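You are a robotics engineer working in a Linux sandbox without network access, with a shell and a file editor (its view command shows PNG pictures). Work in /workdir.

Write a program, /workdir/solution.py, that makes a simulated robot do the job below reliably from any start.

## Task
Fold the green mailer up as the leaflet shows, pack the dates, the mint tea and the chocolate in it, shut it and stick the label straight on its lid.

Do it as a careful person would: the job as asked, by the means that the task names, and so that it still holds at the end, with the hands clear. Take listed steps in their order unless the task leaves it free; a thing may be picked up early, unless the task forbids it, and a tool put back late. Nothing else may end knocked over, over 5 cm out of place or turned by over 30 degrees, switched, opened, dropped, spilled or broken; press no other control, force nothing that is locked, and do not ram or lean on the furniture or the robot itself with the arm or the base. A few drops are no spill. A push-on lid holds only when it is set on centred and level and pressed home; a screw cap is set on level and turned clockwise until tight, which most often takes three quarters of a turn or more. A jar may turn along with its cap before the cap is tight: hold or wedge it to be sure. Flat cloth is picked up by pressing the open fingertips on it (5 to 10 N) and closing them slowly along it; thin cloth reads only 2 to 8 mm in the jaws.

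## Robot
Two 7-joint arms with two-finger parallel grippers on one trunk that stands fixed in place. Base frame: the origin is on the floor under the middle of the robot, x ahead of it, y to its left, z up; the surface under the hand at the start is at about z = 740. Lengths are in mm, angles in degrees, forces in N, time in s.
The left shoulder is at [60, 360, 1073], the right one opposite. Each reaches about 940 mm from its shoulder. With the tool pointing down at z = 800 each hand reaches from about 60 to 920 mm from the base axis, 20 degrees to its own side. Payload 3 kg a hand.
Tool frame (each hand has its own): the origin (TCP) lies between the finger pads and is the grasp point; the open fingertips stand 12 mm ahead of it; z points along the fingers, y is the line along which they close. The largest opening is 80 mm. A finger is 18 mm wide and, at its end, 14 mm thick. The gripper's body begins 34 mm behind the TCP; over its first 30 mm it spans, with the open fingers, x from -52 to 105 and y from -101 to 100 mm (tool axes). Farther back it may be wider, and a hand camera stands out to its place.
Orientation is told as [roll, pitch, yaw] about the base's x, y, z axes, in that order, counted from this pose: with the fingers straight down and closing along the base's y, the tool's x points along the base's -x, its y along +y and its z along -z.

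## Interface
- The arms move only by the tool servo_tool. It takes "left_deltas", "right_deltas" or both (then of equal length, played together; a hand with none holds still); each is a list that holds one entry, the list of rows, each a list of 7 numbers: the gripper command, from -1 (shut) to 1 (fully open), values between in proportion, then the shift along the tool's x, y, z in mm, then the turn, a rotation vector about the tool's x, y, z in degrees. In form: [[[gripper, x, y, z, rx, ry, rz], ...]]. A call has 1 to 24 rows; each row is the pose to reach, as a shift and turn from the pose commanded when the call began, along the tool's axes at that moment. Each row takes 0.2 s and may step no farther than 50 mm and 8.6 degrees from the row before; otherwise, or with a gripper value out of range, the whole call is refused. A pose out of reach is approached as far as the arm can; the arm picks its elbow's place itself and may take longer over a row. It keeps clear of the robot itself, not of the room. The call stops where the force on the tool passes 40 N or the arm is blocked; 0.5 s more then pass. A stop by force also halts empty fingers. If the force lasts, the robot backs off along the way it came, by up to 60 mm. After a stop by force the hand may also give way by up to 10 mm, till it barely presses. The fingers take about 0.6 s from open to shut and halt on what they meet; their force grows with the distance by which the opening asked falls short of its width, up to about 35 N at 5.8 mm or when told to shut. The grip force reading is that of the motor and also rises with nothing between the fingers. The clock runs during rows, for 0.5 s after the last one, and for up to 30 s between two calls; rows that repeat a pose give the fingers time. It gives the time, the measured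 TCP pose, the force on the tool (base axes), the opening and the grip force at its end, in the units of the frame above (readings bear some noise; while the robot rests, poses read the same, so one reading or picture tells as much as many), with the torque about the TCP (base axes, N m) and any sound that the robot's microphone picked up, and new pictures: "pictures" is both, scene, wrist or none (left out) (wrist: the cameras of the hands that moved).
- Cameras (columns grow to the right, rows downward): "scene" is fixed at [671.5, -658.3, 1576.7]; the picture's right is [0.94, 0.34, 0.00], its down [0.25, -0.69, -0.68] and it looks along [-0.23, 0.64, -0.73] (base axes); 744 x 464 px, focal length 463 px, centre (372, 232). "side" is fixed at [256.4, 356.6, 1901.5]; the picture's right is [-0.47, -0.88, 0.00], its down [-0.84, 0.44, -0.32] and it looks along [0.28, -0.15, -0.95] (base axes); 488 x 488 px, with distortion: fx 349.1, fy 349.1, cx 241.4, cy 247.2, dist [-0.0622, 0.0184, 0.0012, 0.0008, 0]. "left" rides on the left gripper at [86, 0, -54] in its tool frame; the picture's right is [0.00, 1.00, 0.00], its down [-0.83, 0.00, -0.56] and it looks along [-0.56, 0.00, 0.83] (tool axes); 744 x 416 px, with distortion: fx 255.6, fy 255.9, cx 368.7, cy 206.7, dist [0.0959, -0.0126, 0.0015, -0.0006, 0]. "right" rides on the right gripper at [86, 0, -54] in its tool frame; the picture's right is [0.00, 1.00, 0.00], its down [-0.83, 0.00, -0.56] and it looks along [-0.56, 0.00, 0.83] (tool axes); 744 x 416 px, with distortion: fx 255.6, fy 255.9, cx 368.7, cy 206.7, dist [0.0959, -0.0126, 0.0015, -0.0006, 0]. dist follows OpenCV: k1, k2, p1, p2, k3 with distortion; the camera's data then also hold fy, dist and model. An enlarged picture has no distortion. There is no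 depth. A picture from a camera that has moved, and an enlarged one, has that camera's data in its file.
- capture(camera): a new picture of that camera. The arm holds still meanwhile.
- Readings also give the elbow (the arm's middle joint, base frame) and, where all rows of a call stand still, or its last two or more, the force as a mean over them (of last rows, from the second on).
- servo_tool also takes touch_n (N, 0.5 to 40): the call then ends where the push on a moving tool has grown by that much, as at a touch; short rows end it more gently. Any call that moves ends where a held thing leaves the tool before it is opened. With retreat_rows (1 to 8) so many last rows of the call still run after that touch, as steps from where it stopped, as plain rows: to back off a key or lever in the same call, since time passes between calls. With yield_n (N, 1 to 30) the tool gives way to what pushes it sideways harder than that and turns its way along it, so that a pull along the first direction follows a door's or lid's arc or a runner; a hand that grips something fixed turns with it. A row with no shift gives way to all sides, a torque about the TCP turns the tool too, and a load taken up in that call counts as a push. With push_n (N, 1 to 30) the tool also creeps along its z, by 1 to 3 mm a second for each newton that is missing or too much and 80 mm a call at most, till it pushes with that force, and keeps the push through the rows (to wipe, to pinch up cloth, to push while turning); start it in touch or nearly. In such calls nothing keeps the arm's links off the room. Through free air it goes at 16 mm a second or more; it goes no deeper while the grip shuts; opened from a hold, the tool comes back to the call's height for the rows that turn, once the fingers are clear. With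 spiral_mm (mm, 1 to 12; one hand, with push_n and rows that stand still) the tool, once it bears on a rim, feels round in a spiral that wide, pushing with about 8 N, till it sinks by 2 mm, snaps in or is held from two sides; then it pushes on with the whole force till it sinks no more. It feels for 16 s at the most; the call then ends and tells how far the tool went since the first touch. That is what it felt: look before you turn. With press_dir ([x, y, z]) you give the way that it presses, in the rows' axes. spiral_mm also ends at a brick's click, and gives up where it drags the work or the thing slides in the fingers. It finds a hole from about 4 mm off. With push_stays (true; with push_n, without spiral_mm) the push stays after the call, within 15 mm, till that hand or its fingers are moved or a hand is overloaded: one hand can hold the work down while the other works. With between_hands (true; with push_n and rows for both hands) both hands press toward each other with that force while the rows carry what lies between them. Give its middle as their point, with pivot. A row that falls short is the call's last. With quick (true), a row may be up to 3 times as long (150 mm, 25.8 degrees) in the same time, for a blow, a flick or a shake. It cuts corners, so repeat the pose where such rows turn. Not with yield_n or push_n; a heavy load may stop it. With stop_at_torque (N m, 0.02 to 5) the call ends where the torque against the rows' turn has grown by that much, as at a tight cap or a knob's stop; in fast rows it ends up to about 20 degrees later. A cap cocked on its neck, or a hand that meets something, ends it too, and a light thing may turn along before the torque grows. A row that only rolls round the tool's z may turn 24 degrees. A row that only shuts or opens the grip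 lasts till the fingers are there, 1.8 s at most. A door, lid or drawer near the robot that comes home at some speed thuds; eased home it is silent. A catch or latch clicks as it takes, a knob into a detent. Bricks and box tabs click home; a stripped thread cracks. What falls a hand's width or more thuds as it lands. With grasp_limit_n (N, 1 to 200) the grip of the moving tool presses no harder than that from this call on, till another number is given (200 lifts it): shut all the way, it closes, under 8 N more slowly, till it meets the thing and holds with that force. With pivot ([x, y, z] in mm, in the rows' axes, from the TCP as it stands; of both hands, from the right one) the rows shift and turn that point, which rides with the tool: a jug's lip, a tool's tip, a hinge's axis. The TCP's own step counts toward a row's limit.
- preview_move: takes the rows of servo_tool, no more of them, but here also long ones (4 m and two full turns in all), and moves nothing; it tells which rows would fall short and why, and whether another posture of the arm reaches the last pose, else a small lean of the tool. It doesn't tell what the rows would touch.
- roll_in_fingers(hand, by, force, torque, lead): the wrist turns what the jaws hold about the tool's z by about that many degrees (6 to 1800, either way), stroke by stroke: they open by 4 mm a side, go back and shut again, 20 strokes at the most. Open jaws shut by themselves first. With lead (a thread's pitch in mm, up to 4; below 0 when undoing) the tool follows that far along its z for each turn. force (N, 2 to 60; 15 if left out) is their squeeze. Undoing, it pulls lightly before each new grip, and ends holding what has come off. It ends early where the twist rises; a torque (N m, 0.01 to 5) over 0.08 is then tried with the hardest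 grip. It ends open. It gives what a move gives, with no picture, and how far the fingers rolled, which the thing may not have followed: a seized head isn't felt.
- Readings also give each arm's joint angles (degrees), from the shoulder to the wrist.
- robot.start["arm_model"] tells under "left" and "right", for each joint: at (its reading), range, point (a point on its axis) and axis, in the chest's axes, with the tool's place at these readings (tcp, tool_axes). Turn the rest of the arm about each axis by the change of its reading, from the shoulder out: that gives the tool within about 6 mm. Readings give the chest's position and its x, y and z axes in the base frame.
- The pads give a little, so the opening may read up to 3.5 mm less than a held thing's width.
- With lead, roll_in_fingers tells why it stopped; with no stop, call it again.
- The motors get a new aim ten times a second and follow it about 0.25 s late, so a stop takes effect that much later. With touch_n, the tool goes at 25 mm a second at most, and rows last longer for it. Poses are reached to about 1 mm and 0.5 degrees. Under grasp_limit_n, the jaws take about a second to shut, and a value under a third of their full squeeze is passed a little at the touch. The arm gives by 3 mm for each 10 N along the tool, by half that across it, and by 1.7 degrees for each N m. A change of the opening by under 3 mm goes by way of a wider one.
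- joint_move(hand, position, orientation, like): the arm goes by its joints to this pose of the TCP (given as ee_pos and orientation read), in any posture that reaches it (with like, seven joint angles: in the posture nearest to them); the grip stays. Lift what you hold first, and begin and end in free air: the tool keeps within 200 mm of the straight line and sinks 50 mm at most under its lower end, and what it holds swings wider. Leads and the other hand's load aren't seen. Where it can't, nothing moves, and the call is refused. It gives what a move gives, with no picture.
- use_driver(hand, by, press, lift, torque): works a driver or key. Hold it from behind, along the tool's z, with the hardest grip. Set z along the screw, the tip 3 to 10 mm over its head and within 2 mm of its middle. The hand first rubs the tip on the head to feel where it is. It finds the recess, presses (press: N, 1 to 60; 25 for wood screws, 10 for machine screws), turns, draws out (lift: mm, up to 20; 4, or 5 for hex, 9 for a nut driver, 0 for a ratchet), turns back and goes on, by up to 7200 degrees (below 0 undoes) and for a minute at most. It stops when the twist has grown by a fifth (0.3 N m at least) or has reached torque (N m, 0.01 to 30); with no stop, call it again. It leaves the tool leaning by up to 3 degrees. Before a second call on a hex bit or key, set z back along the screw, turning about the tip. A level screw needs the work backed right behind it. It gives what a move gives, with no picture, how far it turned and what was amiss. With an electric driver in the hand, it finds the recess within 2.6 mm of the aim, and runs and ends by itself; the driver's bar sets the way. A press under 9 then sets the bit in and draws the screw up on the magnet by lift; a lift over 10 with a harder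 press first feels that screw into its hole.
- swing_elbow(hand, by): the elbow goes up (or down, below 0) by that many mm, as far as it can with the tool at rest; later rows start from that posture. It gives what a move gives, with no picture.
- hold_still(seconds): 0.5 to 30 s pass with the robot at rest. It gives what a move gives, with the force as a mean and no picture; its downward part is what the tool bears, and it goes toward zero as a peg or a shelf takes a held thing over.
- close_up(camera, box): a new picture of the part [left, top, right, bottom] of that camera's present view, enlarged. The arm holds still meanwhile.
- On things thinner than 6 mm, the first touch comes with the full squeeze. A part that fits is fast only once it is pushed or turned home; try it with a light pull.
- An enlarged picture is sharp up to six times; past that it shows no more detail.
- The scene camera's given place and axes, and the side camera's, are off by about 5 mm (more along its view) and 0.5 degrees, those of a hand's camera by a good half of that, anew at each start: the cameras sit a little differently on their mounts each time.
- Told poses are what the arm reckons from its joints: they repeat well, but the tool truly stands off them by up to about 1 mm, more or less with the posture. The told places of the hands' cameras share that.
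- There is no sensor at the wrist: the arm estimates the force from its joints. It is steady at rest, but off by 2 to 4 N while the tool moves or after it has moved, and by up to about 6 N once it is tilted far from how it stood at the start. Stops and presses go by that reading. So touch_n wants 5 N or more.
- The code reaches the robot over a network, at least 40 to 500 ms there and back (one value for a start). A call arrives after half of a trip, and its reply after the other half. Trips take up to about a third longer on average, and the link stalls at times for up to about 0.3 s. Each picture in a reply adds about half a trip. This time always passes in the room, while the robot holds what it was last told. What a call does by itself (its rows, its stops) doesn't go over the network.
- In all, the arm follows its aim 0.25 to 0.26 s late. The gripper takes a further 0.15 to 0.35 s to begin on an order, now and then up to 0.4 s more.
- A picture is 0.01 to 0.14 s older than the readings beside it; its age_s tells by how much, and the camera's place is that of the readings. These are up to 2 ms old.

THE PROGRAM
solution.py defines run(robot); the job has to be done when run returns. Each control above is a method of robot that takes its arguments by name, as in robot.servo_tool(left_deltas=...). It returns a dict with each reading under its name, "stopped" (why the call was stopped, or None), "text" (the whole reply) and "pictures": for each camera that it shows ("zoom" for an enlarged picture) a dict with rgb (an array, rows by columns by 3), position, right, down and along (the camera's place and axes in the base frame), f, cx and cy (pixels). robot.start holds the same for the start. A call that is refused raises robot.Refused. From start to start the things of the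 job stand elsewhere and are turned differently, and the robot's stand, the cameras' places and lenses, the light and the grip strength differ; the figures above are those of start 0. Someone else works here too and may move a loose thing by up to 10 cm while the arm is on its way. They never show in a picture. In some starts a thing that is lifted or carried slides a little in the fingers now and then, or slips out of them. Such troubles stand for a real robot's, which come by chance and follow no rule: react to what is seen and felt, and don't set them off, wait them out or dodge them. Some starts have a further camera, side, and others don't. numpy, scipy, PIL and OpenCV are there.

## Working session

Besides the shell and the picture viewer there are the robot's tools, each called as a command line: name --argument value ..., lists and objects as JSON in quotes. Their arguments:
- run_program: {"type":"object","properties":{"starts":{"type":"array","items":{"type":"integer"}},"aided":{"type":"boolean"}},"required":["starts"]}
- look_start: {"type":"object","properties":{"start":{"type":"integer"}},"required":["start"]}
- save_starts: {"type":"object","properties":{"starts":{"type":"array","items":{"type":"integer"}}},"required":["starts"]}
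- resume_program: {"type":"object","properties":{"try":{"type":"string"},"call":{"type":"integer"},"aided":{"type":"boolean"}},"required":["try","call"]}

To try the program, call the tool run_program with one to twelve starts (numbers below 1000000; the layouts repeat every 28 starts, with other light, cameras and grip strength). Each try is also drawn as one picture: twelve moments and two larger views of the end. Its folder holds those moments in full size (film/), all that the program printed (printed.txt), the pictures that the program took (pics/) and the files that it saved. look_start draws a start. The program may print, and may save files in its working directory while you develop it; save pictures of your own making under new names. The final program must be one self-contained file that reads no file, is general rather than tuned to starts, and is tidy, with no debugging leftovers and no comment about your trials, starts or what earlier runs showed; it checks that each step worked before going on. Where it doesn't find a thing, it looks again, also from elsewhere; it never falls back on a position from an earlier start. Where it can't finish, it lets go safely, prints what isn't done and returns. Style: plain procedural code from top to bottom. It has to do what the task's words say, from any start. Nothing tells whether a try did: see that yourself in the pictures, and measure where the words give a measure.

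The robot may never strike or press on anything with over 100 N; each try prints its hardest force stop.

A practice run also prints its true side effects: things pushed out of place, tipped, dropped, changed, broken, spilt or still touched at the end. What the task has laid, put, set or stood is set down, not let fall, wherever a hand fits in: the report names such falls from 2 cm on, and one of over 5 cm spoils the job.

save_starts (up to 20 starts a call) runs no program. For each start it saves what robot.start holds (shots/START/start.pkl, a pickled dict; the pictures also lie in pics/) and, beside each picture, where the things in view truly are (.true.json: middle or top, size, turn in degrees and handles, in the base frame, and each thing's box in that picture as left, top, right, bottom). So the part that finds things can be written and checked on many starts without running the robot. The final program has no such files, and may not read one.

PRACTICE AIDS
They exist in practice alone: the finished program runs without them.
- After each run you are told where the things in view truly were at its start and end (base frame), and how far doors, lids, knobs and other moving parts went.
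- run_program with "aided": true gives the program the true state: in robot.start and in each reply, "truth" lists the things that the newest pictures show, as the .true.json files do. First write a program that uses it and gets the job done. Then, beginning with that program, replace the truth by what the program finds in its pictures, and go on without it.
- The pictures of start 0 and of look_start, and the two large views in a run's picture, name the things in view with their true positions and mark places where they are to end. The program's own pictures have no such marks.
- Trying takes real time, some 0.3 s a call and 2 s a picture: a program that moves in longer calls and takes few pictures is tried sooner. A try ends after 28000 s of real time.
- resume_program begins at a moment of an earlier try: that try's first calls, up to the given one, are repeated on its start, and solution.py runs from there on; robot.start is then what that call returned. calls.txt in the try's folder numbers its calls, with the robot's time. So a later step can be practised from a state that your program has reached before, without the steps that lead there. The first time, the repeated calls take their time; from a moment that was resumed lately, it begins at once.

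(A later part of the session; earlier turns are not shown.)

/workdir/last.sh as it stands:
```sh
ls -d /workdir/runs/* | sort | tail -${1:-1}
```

View /workdir/pics/a.png

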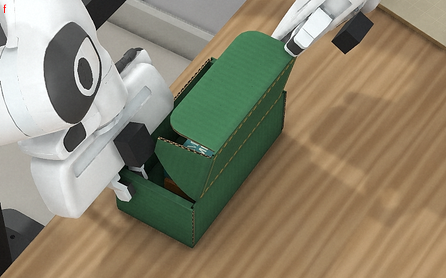

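```bash
cd /workdir && cat lib0.py
```

```text
import json
import numpy as np
import cv2
from PIL import Image
from scipy.spatial.transform import Rotation as Rot

HANDS = ('left', 'right')
DOWN = np.diag([-1.0, 1.0, -1.0])
S = {}
LOG = open('log.txt', 'w', buffering=1)
def log(*a):
    print(*a, file=LOG)

def rot(axis, deg):
    return Rot.from_euler(axis, deg, degrees=True).as_matrix()

def measured(h):
    r = S['last']
    return np.array(r[h + '_ee_pos'], float), rot('xyz', r[h + '_orientation']) @ DOWN

def begin(robot):
    S.update(robot=robot, last=robot.start, aim={}, grip={}, T={}, n=0, mock=type(robot).__name__ == 'Mock')
    for h in HANDS:
        S['aim'][h] = measured(h)
        S['grip'][h] = robot.start[h + '_grip_width']
    S['o'] = np.zeros(3); S['R'] = np.eye(3)
    note(robot.start)

TR = open('trace.jsonl', 'w', buffering=1)
def note(r):
    if 'left_ee_pos' in r: print(json.dumps(dict(n=S['n'], **{k: v for k, v in r.items() if k not in ('pictures', 'arm_model', 'text', 'n')}), default=lambda a: np.asarray(a).tolist()), file=TR)
    t = r.get('truth')
    if t is not None:
        t = t['things'] if isinstance(t, dict) else t
        S['seen'] = [x['name'] for x in t]
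        for x in t: S['T'][x['name']] = x
        G = 'green mailer '; m = S['T'].get(G[:-1])
        for w, f in (('back', 1), ('front', -1)):
            if G + w + ' wall' in S['seen'] or not m: continue
            R = rot('z', m['yaw'] + 90); a = None
            for k in ('left', 'right'):
                if G + f'{k} {w} ear' in S['seen']:
                    v = R.T @ (np.array(S['T'][G + f'{k} {w} ear']['pivot']) - m['centre']); u = R.T @ S['T'][G + f'{k} {w} ear']['axis']
                    u = u * np.sign(u @ (v - [f * 51.3, v[1], 0])); a = np.degrees(np.arctan2(u[2], f * u[0]))
            if a is None and f > 0 and G + 'lid' in S['seen']:
                v = R.T @ (np.array(S['T'][G + 'lid']['pivot']) - m['centre']); a = np.degrees(np.arctan2(v[2], v[0] - 51.3))
            if a is not None: S['T'][G + w + ' wall'] = dict(now=a); S['seen'].append(G + w + ' wall')
        for k in ('left lid wing', 'right lid wing'):
            if m and G + k in S['seen'] and G + 'lid' not in S['seen'] and G + 'back wall' in S['T']:
                u = rot('z', m['yaw'] + 90).T @ S['T'][G + k]['axis'] * (1 if k[0] == 'l' else -1)
                S['T'][G + 'lid'] = dict(now=(np.degrees(np.arctan2(u[2], u[0])) + 90) % 360 - 90 - S['T'][G + 'back wall']['now']); S['seen'].append(G + 'lid')
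        for k, sg in (('left', 1), ('right', -1)):
            if G + k + ' outer wall' in S['seen'] or not m: continue
            for c in (' inner wall', ' wall top'):
                if G + k + c in S['seen']:
                    v = rot('z', m['yaw'] + 90).T @ (np.array(S['T'][G + k + c]['pivot']) - m['centre'])
                    S['T'][G + k + ' outer wall'] = dict(now=np.degrees(np.arctan2(v[2], sg * v[1] - 103))); S['seen'].append(G + k + ' outer wall')

def box_truth():
    m = S['T']['green mailer']
    c = np.array(m['centre'][:2]); yaw = m['yaw'] + 90
    return np.array([c[0], c[1], 740.0]), yaw

def frame_truth():
    if S['mock'] and S['o'].any(): return
    S['o'], yaw = box_truth(); S['R'] = rot('z', yaw)

def P(x, y, z, yaw=0, lx=0, ly=0, g=None, at=(0, 0, 12)):
    """tool point `at` placed at work point; hand leans by lx toward +X, ly toward +Y"""
    R = S['R'] @ rot('y', lx) @ rot('x', -ly) @ rot('z', yaw) @ DOWN
    return S['o'] + S['R'] @ np.array([x, y, z], float) - R @ np.array(at, float), R, g

def tip(h, at=(0, 0, 12)):
    p, R = measured(h)
    return S['R'].T @ (p + R @ np.array(at, float) - S['o'])

def force(h):
    return S['R'].T @ np.array(S['last'][h + '_contact_force'])

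def split(h, R):
    u = -R[:, 2]; ax = np.cross([0, 0, 1.], u); n = np.linalg.norm(ax)
    lean = ax / max(n, 1e-9) * np.degrees(np.arctan2(n, u[2]))
    Y = Rot.from_rotvec(-lean, degrees=True).as_matrix() @ R @ DOWN
    mid = -50 if h == 'left' else 50
    return np.array([lean[0], lean[1], (np.degrees(np.arctan2(Y[1, 0], Y[0, 0])) - mid + 180) % 360 - 180 + mid])

def join(a):
    return Rot.from_rotvec([a[0], a[1], 0], degrees=True).as_matrix() @ rot('z', a[2]) @ DOWN

def move(left=None, right=None, v=40, w=8, hold=0, **kw):
    ways = {h: (x if isinstance(x, list) else [x]) for h, x in (('left', left), ('right', right)) if x is not None}
    n = max(len(x) for x in ways.values())
    rows = {h: [] for h in ways}
    cur = {h: S['aim'][h] + (S['grip'][h],) for h in ways}
    for i in range(n):
        nxt = {h: x[min(i, len(x) - 1)] for h, x in ways.items()}
        a0 = {h: split(h, cur[h][1]) for h in ways}; da = {h: split(h, nxt[h][1]) - a0[h] for h in ways}
        rv = {h: 8 * max(Rot.from_matrix(join(a0[h] + j / 8 * da[h]).T @ join(a0[h] + (j + 1) / 8 * da[h])).magnitude() for j in (0, 3, 7)) for h in ways}
        k = max(1, *[int(np.ceil(max(np.linalg.norm(nxt[h][0] - cur[h][0]) / v, np.degrees(np.linalg.norm(rv[h])) / w) - 1e-6)) for h in ways])
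        steps = [j / k for j in range(1, k + 1)]
        L = max(np.linalg.norm(nxt[h][0] - cur[h][0]) for h in ways)
        if L / k > 14: steps = steps[:-1] + [1 - 0.4 / k, 1 - 0.12 / k, 1]
        for h in ways:
            g = cur[h][2] if nxt[h][2] is None else nxt[h][2]
            for s in steps:
                rows[h].append((cur[h][0] + s * (nxt[h][0] - cur[h][0]), join(a0[h] + s * da[h]), g))
            cur[h] = rows[h][-1]
    for h in ways: rows[h] += [rows[h][-1]] * hold
    total = len(rows[h])
    for a in range(0, total, 24):
        args = {}
        for h in ways:
            p0, R0 = S['aim'][h]
            args[h + '_deltas'] = [[[float(np.clip(g / 40 - 1, -1, 1))] + (R0.T @ (p - p0)).tolist() + Rot.from_matrix(R0.T @ R).as_rotvec(degrees=True).tolist() for p, R, g in rows[h][a:a + 24]]]
        r = S['last'] = S['robot'].servo_tool(**args, **kw); S['n'] += 1
        note(r)
        extra = [l for l in r['text'].split('\n') if not l.startswith(('left_', 'right_', 'chest', 'clock', 'left joints', 'right joints', 'head pan', 'stops so far'))]
        if extra and ('as much as was asked' not in extra[0] or len(extra)>1): log('   !', S['n'], ' | '.join(extra)[:110])
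        if 'out of reach' in r['text']: log([r[h + '_joint angles'] for h in HANDS]); raise SystemError('reach')
        for h in ways:
            p, R, g = rows[h][a:a + 24][-1]
            S['grip'][h] = g
            S['aim'][h] = (p, R)
            if r['stopped'] or 'push_n' in kw or 'yield_n' in kw:
                S['aim'][h] = measured(h)
        if r['stopped']:
            return r['stopped']
    return None

def rel(h, dx=0, dy=0, dz=0, g=None):
    p, R = S['aim'][h]
    return p + S['R'] @ np.array([dx, dy, dz], float), R, g

def short(n):
    return ''.join(w[0] for w in n.split()[2:]).upper()

def st(tag=''):
    m = S['T'].get('green mailer'); old = S.setdefault('old', {})
    s = f"[{S['n']}] {tag} t={S['last']['clock']:.0f}"
    def new(k, x, tol):
        if k in old and np.abs(np.array(x) - old[k]).max() < tol: return False
        old[k] = np.array(x); return True
    for h in HANDS:
        if new(h, np.r_[tip(h), force(h) / 2, S['last'][h + '_grip_width']], 1.5):
            s += f" {h[0].upper()}{np.round(tip(h), 1).tolist()} F{np.round(force(h)).astype(int).tolist()} g{S['last'][h + '_grip_width']:.0f}".replace(', ', ',')
    if m:
        c = S['R'].T @ (np.array(m['centre']) - S['o'])
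        if new('box', m['centre'][:2] + [m['yaw'], m['tilt']], 0.9): s += f" box{np.round(c).astype(int).tolist()} y{m['yaw']:.0f} t{m['tilt']}".replace(', ', ',')
        s += ''.join(f" {short(n)}={S['T'][n]['now']:.0f}" for n in sorted(S['seen']) if 'now' in S['T'][n] and (n in old or abs(S['T'][n]['now']) > 1.5) and new(n, S['T'][n]['now'], 1))
    log(s)

def keep(r, k, n):
    p = r['pictures'][k]
    Image.fromarray(p['rgb']).save(n + '.png')
    json.dump({a: (np.asarray(b).tolist()) for a, b in p.items() if a != 'rgb'}, open(n + '.json', 'w'))

def snap(n, cam='scene', at=(30, 0, 60), size=260):
    if S['mock']: return
    c = S.get('cam_' + cam) if cam in ('scene', 'side') else None
    if c is None:
        c = (S['robot'].start.get('pictures') or {}).get(cam) if cam in ('scene', 'side') else None
        if c is None:
            r = S['robot'].capture(camera=cam); S['n'] += 1; note(r)
            c = r['pictures'][cam]
            if cam in HANDS: return keep(r, cam, n)
        S['cam_' + cam] = c
    q = np.array([c['right'], c['down'], c['along']]) @ (S['o'] + S['R'] @ np.array(at, float) - c['position'])
    u, v, d = c['cx'] + c['f'] * q[0] / q[2], c['cy'] + c['f'] * q[1] / q[2], c['f'] * size / q[2]
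    hh, ww = c['rgb'].shape[:2]
    r = S['robot'].close_up(camera=cam, box=[int(max(0, u - d)), int(max(0, v - d * hh / ww)), int(min(ww, u + d)), int(min(hh, v + d * hh / ww))]); S['n'] += 1
    note(r); keep(r, 'zoom', n)

def touch(h, dx=0, dy=0, dz=-12, n=6, v=2):
    return move(**{h: rel(h, dx, dy, dz)}, v=v, touch_n=n)

def ang(n):
    if S['mock']: return 90
    if 'green mailer ' + n not in S['seen']:
        for cam in ('right', 'left', 'scene'):
            r = S['robot'].capture(camera=cam); S['n'] += 1; note(r)
            if 'green mailer ' + n in S['seen']: break
    return S['T']['green mailer ' + n]['now']
def cs(a):
    return np.cos(np.radians(a)), np.sin(np.radians(a))

def press(h, x, y, f=22, **kw):
    lift = 9 + 0.3 * abs(kw.get('ly', 0))
    move(**{h: P(x, y, lift, **kw)}); touch(h)
    z = tip(h)[2]
    move(**{h: rel(h)}, hold=5, push_n=f, push_stays=True)
    return z

SIDE = {'left': 1, 'right': -1}
def both(f, **kw):
    return move(left=f('left', 1), right=f('right', -1), **kw)
def chain(a, phi, d):
    p = np.array([103, 1.5]) + 73 * np.array(cs(a)) + 7 * np.array(cs(a + phi / 2))
    c, s = cs(a + phi)
    return p + d * np.array([c, s]) + 1.5 * np.array([s, -c])
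def allang():
    if S['mock']: return
    for cam in ('scene', 'left', 'right'):
        r = S['robot'].capture(camera=cam); S['n'] += 1; note(r)
    log('   all:', ' '.join(f"{short(n)}={t['now']:.0f}" for n, t in sorted(S['T'].items()) if 'now' in t))

def Hm(R=np.eye(3), p=(0, 0, 0)):
    T = np.eye(4); T[:3, :3] = R; T[:3, 3] = p; return T
def hinge(x, y, ax, a):
    p = np.array([x, y, 1.5]); R = Rot.from_rotvec(np.array([ax[0], ax[1], 0.]) * np.radians(a)).as_matrix()
    return Hm(R, p - R @ p)
def on(T, p, z, x, g=None, at=(0, 0, 12)):
    """tool pose: point `at` at flat point p of panel T; fingers along z, camera toward x"""
    z = np.array(z, float); z /= np.linalg.norm(z); x = np.array(x, float); x = x - z * (x @ z); x /= np.linalg.norm(x)
    R = S['R'] @ T[:3, :3] @ np.array([x, np.cross(z, x), z]).T
    return S['o'] + S['R'] @ (T[:3, :3] @ np.array(p, float) + T[:3, 3]) - R @ np.array(at, float), R, g
def EAR(f, s, w, e, r, h, lean, g=None, back=0):
    T = hinge(f * 51.3, 0, (0, -f), w) @ hinge(0, s * 100, (s, 0), e)
    c, n = cs(lean)
    return on(T, (f * (51.3 + h), s * (100 + r), 1.5), (-f * c, -s * n, 0), (0, s, 0), g, (0, 0, 12 + back))
```

```bash
cd /workdir && cat exp/ops.py && cat exp/e25.py && cat show.sh
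```

```text
def nm(s): return 'left' if s>0 else 'right'
def wall_name(f): return 'front wall' if f<0 else 'back wall'
def hold(h,x,y,f=26,**kw):
    move(**{h:[P(x,y,60,**kw),P(x,y,12,**kw)]}); touch(h)
    R=S['aim'][h][1]
    move(**{h:rel(h)},hold=5,push_n=f,push_stays=True,press_dir=(R.T@[0,0,-1.]).tolist()); st('hold')
def holdA(s,y=125):
    frame_truth(); h=nm(s)
    move(**{h:[rel(h,dz=max(0,110-tip(h)[2])),P(-22,s*230,130,0,lx=12,g=80),P(-22,s*y,70,0,lx=12)]}); hold(h,-22,s*y,lx=12)
def holdB(s):
    h=nm(s); move(**{h:[rel(h,dz=30),rel(h,dz=100,dy=s*260-tip(h)[1])]}); frame_truth()
    move(**{h:[P(0,s*260,110,-s*90,ly=s*8,g=72)]}); hold(h,0,s*210,28,yaw=-s*90,ly=s*8)
def bear(h,f):
    move(**{h:rel(h)},hold=5,push_n=f,push_stays=True,press_dir=(S['aim'][h][1].T@[0,0,-1.]).tolist())
def Pin(s,dz=0,lx=0,g=0,x=-51.3): return P(x,s*60,52+dz,-s*90,lx=lx,g=g)
def holdP(s):
    h=nm(s); move(**{h:rel(h,dz=max(0,110-tip(h)[2]))}); frame_truth()
    move(**{h:[Pin(s,55,-3,50,-60),Pin(s,0,-3,50,-58)]},v=13); move(**{h:Pin(s)},hold=3); bear(h,18); st('pinch')
def dwell(t):
    if not S['mock']: S['last']=S['robot'].hold_still(seconds=t); S['n']+=1; note(S['last'])
def drag(h,x,y,yaw,X=30,Y=0):
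    frame_truth(); move(**{h:[P(X,Y,60,g=80),P(X,Y,10)]}); touch(h)
    S['o']=np.array([x,y,740.]); S['R']=rot('z',yaw); z=tip(h)[2]; move(**{h:rel(h)},hold=2,push_n=14)
    move(**{h:P(X,Y,z)},v=3,w=1.5,push_n=14); st('drag'); move(**{h:rel(h,dz=60)}); st('dragged')
def wall_pose(f,s,a,r,Y,lx=0,ly=0,dyaw=0,z=0.7):
    c,n=cs(a)
    return P(f*(51.3+r*c+1.5*n),s*Y,z+r*n,-s*(90-dyaw),lx=lx,ly=s*ly,g=0,at=(0,-s*f*15,12))
def raise_wall(f,s):
    h=nm(s); L,Y,dy=(73,45,0) if f<0 else (154,126,19)
    for pre in ((11,13,15) if f<0 else (6,8,10)):
        frame_truth(); r=L-pre
        W=lambda a,r,z=0.7:wall_pose(f,s,a,r,Y,-2*f,0,dy,z)
        p=W(0,L+5); move(**{h:[(p[0]+[0,0,z],)+p[1:] for z in (120,10)]})
        move(**{h:[W(0,L+4),W(0,r,-0.3)]},v=2); st('pre')
        move(**{h:[W(a,r) for a in (3,6,10,20,30,40,50)]},v=8); dwell(2); st('50')
        move(**{h:[W(40,r+pre/2),W(30,L),W(20,L+2),W(20,L+15)]},v=10); st('rest')
        if ang(wall_name(f))>12: return True
        move(**{h:rel(h,dz=50)})
def over_back(s,top=158):
    h=nm(s); L,Y=238.7,-20
    frame_truth(); a0=ang('back wall') if not S['mock'] else 14
    def E(a,out,z): return P(51.3+(L-1)*cs(a)[0]+out,s*Y,(L-1)*cs(a)[1]+z,-s*90,g=0,at=(0,-s*15,12))
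    W=lambda a,r,lx=0:wall_pose(1,s,a,r,Y,lx)
    move(**{h:[E(a0,12,50),E(a0,12,-14)]})
    way=[W(90,220),W(100,220,8),W(110,220,16),W(120,220,24),W(130,215,30),W(130,140,30),W(130,80,30),W(130,64,28)]
    move(**{h:[E(a,-4 if a<60 else 0,-15) for a in np.arange(a0,85,10)]+way},v=13); st('130')
    frame_truth()
    move(**{h:[W(a,64,22) for a in (132,136,140)]},v=3)
    move(**{h:[W(a,64,22) for a in (145,150,154,top)]},v=1); st('over')
    dwell(8); st('waited')
    move(**{h:[W(148,64,22),W(135,64,28),W(130,80,30),W(125,150,34),W(120,215,28),W(110,220,16),W(100,220,8),W(90,220),E(80,0,-15),E(76,5,-15)]},v=13.5)
    st('rest'); move(**{h:rel(h,dz=50)})
def over_front(s,top=148):
    h=nm(s); frame_truth(); a0=ang('front wall') if not S['mock'] else 24
    def W(a,r,out=0,z=0): return P(-(51.3+r*cs(a)[0]+1.5*cs(a)[1]+out),0,1.5+r*cs(a)[1]-1.5*cs(a)[0]+z,0,lx=-12,g=40,at=(-8.8,0,9.5))
    move(**{h:[W(a0,73,16,70),W(a0,73,10,-10)]})
    move(**{h:[W(a,73,-3,-12) for a in np.arange(a0,75,10)]+[W(a,60) for a in (80,90,100,110,120,130,138)]},v=6); st('138')
    move(**{h:[W(a,60) for a in (143,top)]},v=1); dwell(6); st('waited')
    move(**{h:[W(a,60) for a in (140,130,120,110,100,90,80,70)]},v=13.5); st('rest'); move(**{h:rel(h,dz=50)})
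def ears(s):
    h=nm(s); frame_truth()
    def Q(x,y,g,z=11.3): return P(x,s*y,z,s*90,ly=s*52,g=g)
    move(**{h:[P(0,s*230,110,0,ly=s*15,g=80),Q(-28,200,80,60),Q(-28,165,80,20)]})
    for f in (-1,1):
        move(**{h:[Q(f*42,158,80),Q(f*42,136,80),Q(f*28,139,80)]},v=8)
        move(**{h:[Q(f*28,y,g) for y,g in ((141,70),(141,60),(140,50),(139,42),(138,34),(136,26),(134,18),(131,10))]+[Q(f*24,126,10),Q(f*20,123,10)]},hold=5); st('bent')
        move(**{h:[Q(f*20,123,36),Q(f*20,123,36),Q(f*20,123,36),Q(f*22,158,36),Q(f*10,158,80)]},v=10); st('rest')
    move(**{h:[Q(0,158,80),Q(0,132,80)]},v=10)
    move(**{h:[Q(0,y,g) for y,g in ((130,70),(128,60),(125,50),(121,40),(116,30),(106,30))]},v=4); st('90')
    move(**{h:Q(0,83,30)},v=4); dwell(5); st('over'); snap('e',h)
    move(**{h:[Q(0,160,30),Q(0,220,30,80)]},v=15); st('rest'); allang()
def roll(s):
    h=nm(s); frame_truth()
    def F(u,z,ly=-2,g=80): return P(-18,s*u,z,0,ly=s*ly,g=g,at=(0,-s*55,12))
    k=nm(-s)
    def A(a,r,z=0): return P(-30,s*(103+r*cs(a)[0]+1.5*cs(a)[1]),z+r*cs(a)[1],s*90,ly=s*52,g=0,at=(6.5,0,12))
    move(**{k:Pin(-s,30,8)},v=8); st('lifted')
    move(**{h:[A(0,175,60),A(0,160,22),A(0,156,15),A(0,140,15)]},v=10); st('under'); snap('u')
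    move(**{k:Pin(-s,0),h:A(14,140)},v=6); bear(k,18); st('down')
    for aa in ((20,30,40),(50,60,70,78)):
        move(**{h:[A(a,140-a/10) for a in aa]},v=10); st(f'{aa[-1]}')
    dwell(2)
    move(**{h:[A(a,135) for a in (60,50,40,30)]+[A(30,175)]},v=13); st('rest')
    move(**{h:[rel(h,dz=70),P(-18,s*300,160,0,g=80)]}); frame_truth()
    a0=ang(h+' outer wall') if not S['mock'] else 28
    def E(a,out,z): return F(103+149*cs(a)[0]+out,149*cs(a)[1]+z)
    move(**{h:[E(a0,12,40),E(a0,12,-18)]})
    move(**{h:[E(a,-3 if a<60 else 0,-19) for a in np.arange(a0,85,10)]+[F(104.5,130)]},v=8); st('90'); allang(); snap('a')
    move(**{h:[F(*chain(91,p,50),0) for p in range(15,110,15)]},v=5); st('phi')
    def G(z,g,u=100,l=0): return P(-12,s*u,z,0,ly=s*l,g=g)
    move(**{h:[G(z,g) for z,g in ((55,78),(45,66),(38,50),(36,35),(36,20),(36,0))]},v=3,hold=4); st('shut')
    move(**{h:G(31,0)},v=2); st('z31')
    move(**{h:rel(h)},hold=10,push_n=22,grasp_limit_n=7); st('press')
    move(**{h:rel(h,g=40)},hold=3,grasp_limit_n=200); st('open')
    move(**{h:G(130,40)},v=15); st('up'); allang(); snap('c')
def carry(s,x,y,yaw):
    h=nm(s); z=tip(h)[2]-52
    move(**{h:Pin(s,z+25,5)},v=8); S['o']=np.array([x,y,740.]); S['R']=rot('z',yaw)
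    move(**{h:[Pin(s,z+25,5),Pin(s,z+3)]},v=13,w=4); bear(h,18); st('carried')
def Str(s,dz=0,g=0): return P(-30,s*99.5,50+dz,0,lx=-25,g=g)
def holdS(s):
    h=nm(s); frame_truth()
    move(**{h:[Str(s,60,50),Str(s,0,50)]},v=13); move(**{h:Str(s)},hold=3); st('straddle')
def carryS(s,x,y,yaw):
    h=nm(s); move(**{h:Str(s,12)},v=4); S['o']=np.array([x,y,740.]); S['R']=rot('z',yaw)
    move(**{h:Str(s,12)},v=13,w=4); move(**{h:Str(s,-1)},v=2); st('carried')
def LID(s,b,n,y,r,turn=0,lean=90,g=0,at=(0,0,12),yaw=None):
    """point n behind the lid plane (leaning back by b), r from the floor hinge"""
    c,k=cs(b)
    return P(51.3+r*k+n*c,s*y,1.5+r*c-n*k,s*90 if yaw is None else yaw,lx=b-turn,ly=s*lean,g=g,at=at)
def tuck(s):
    h=nm(s); frame_truth(); b=90-ang('back wall') if not S['mock'] else 5
    def T(a,y,g): return LID(s,b,-42*cs(a)[1],y,172.3+42*cs(a)[0],a,g=g)
    move(**{h:[P(0,s*190,200,0,g=50),T(0,150,50),T(0,62,50)]},v=25); move(**{h:T(0,62,0)},hold=3); st('pinch')
    move(**{h:[T(a,62,0) for a in range(6,103,6)]}); dwell(4); st('100'); snap('t1')
    move(**{h:[T(a,62,0) for a in range(96,59,-6)]}); move(**{h:T(60,62,40)},hold=3); move(**{h:T(60,130,40)},v=13); st('rest')
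    def V(n,r,g): return LID(s,b,n,62,r,0,40,g)
    move(**{h:[LID(s,b,-20,130,250,0,60,40),V(-14,240,40)]})
    move(**{h:[V(-14,210,40),V(-14,140,40)]},v=6); st('down'); snap('t2')
    move(**{h:[V(2-g/2,140,g) for g in (34,28,22,16,10)]},hold=2); dwell(5); st('squeezed')
    move(**{h:[V(2-g/2,140,g) for g in (16,22,28,34,40)]+[V(-14,140,40),V(-14,215,40)]},v=8); st('rest'); allang()
def wing(s):
    h=nm(s); frame_truth(); b=90-ang('back wall') if not S['mock'] else 5
    def A(a,r): return LID(s,b,-r*cs(a)[1]+1.5*cs(a)[0],92+r*cs(a)[0]+1.5*cs(a)[1],130,at=(0,s*15,12))
    def Q(n,y,g): return LID(s,b,n,y,130,g=g)
    move(**{h:[LID(s,b,30,200,240,0,50),Q(30,190,0),Q(28,144,0)]},v=25)
    move(**{h:[A(a,52) for a in range(0,91,10)]+[Q(-55,80,0),Q(-48,56,0),Q(-29,56,0)]},v=5); dwell(5); st('pushed')
    move(**{h:[Q(-50,56,0),Q(-55,100,0),Q(-55,140,0)]},v=10); st('rest')
def jm(h,pose,like=None):
    o=Rot.from_matrix(pose[1]@DOWN).as_euler('xyz',degrees=True).tolist(); s=SIDE[h]
    S['last']=S['robot'].joint_move(hand=h,position=pose[0].tolist(),orientation=o,like=like or [-15*s,0,0,130,0,50,-15*s]); S['n']+=1; note(S['last']); S['aim'][h]=pose[:2]
def lid_back(s):
    h=nm(s); frame_truth()
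    def C(a,r=97): return P(58+r*cs(a)[0]-24,s*45,74+r*cs(a)[1]-46,-s*90,g=0)
    way=[P(-15,s*45,134,-s*90,g=0),P(25,s*45,130,-s*90)]+[C(a) for a in range(90,24,-8)]
    move(**{h:[P(-30,s*160,200,-s*90,g=0),P(-30,s*60,190,-s*90),P(-28,s*55,136,-s*90)]},v=25)
    for i in (0,3,6): move(**{h:way[i:i+(3 if i<6 else 9)]},v=6); st('back')
    dwell(5); st('held'); snap('lb')
    move(**{h:way[:1:-1]+[P(20,s*60,200,-s*90)]},v=10); st('rest'); allang()
def pack(name,i):
    h='left'; t=S['T'][name]; o,R=S['o'],S['R']; lean=(15,6,0)[i]
    yaw=(t['yaw']-90+135)%180-135
    S['o']=np.array(t['centre'][:2]+[749.]); S['R']=rot('z',yaw)
    G=lambda z,g:P(0,44,z,-90,ly=lean,g=g)
    move(left=[G(170,66),G(30,66)],v=40); move(left=G(4,66),v=6); move(left=G(4,0),hold=3,grasp_limit_n=20); st('grip')
    move(left=G(170,0),v=25); S['o'],S['R']=o,R
    z=(36,36,40)[i]; B=lambda z,g:P(3,43,z,-90,g=g)
    move(left=[B(180,0),B(100,0)],v=30); frame_truth(); move(left=[B(100,0),B(z,0)],v=5); st('in'); snap('p%d'%i); gd(name)
    w=S['last']['left_grip_width']
    move(left=B(z,w+7),hold=3,grasp_limit_n=200); move(left=B(100,w+7),v=8); move(left=B(180,w+7)); st('out'); gd(name)
def gd(n):
    t=S['T'][n]; log('   ',n,np.round(S['R'].T@(np.array(t['centre'])-S['o'])),t['yaw'],t['tilt'],t['foot_top_z'],n in S['seen'])
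def hingeL():
    b=ang('back wall') if not S['mock'] else 83
    return 51.3+73*cs(b)[0],1.5+73*cs(b)[1],b
def close(s):
    h=nm(s); k=nm(-s); frame_truth(); x0,z0,b=hingeL()
    def C(a,r,L=None):
        if L is None: L=np.interp(a,(90,135,170),(-60,-60,-78))
        return P(x0+r*cs(a)[0]+1.5*cs(L)[0],s*77,z0+r*cs(a)[1]-1.5*cs(L)[1],s*90,lx=L,ly=s*90,g=0,at=(0,s*15,12))
    p=C(10,88,20)
    move(**{h:[P(20,s*130,220,0,g=0),(p[0]+[0,s*70,110],)+p[1:],(p[0]+[0,s*50,0],)+p[1:],p]},v=25)
    move(**{h:[C(a,np.interp(a,(5,55,70),(88,88,98)),min(20,85-a)) for a in range(20,81,10)]},v=8); st("80")
    move(**{h:[C(80,99,L) for L in (-15,-25,-35)]+[C(82,97,-48),C(85,95),C(89,95)]},v=5,w=5); st('89'); snap('f')
    move(**{k:[rel(k,g=30),rel(k),rel(k),rel(k,dz=40,dx=-10),rel(k,dz=60,dx=-10,dy=-s*120)]},v=12); st('free')
    for aa in ((94,99,104),(109,114,119),(124,129)):
        move(**{h:[C(a,np.interp(a,(105,125),(95,99))) for a in aa]},v=4); st(str(aa[-1]))
    G=lambda x,y,z:P(x,-s*y,z,-s*90,ly=-s*65,g=0)
    move(**{k:[G(-80,160,130),G(-80,55,94)]},v=25); move(**{k:G(-56,55,94)},v=3); st('guided'); allang(); snap('g')
    move(**{h:[C(a,99) for a in (135,140,145,150,155)]},v=3); st('155')
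    move(**{k:[G(-75,55,94),G(-75,180,120)]},v=13)
    move(**{h:[C(a,99) for a in (160,165)]},v=3); st('165')
    move(**{k:[P(-40,-s*60,160,s*90,g=0),P(-42,-s*20,115,s*90)]},v=25); move(**{k:P(-42,-s*20,95,s*90)},v=3); st('taken')
    move(**{h:[rel(h,dz=20),rel(h,dz=90,dy=s*100)]},v=20)
    move(**{k:P(-44,-s*20,79,s*90)},v=3); st('79')
    move(**{k:rel(k)},hold=15,push_n=12); st('pressed'); allang(); snap('h')
    dwell(4); move(**{k:rel(k,dz=70)},v=4); st('up'); allang(); snap('i')
def run(robot):
    begin(robot); frame_truth(); S['grip']['right']=0; move(left=rel('left',dz=40,dy=100))
    carryS(-1,450,40,0); close(1)
#!/bin/bash
# usage: show.sh [scale cols names...] : log of last run + contact sheet pics/a.png
cd /workdir; R=$(./last.sh); date +%T; echo $R; cat $R/log.txt
python3 - "$R" "$@" <<'P'
import sys,glob,os
from vz import *
R=sys.argv[1]; sc=float(sys.argv[2]) if len(sys.argv)>2 else 0.6; c=int(sys.argv[3]) if len(sys.argv)>3 else 3
fs=[f'{R}/{n}.png' for n in sys.argv[4:]] or sorted(f for f in glob.glob(R+'/*.png') if 'film' not in f)
if fs: sheet(fs,'pics/a.png',min(c,len(fs)),sc)
P
```

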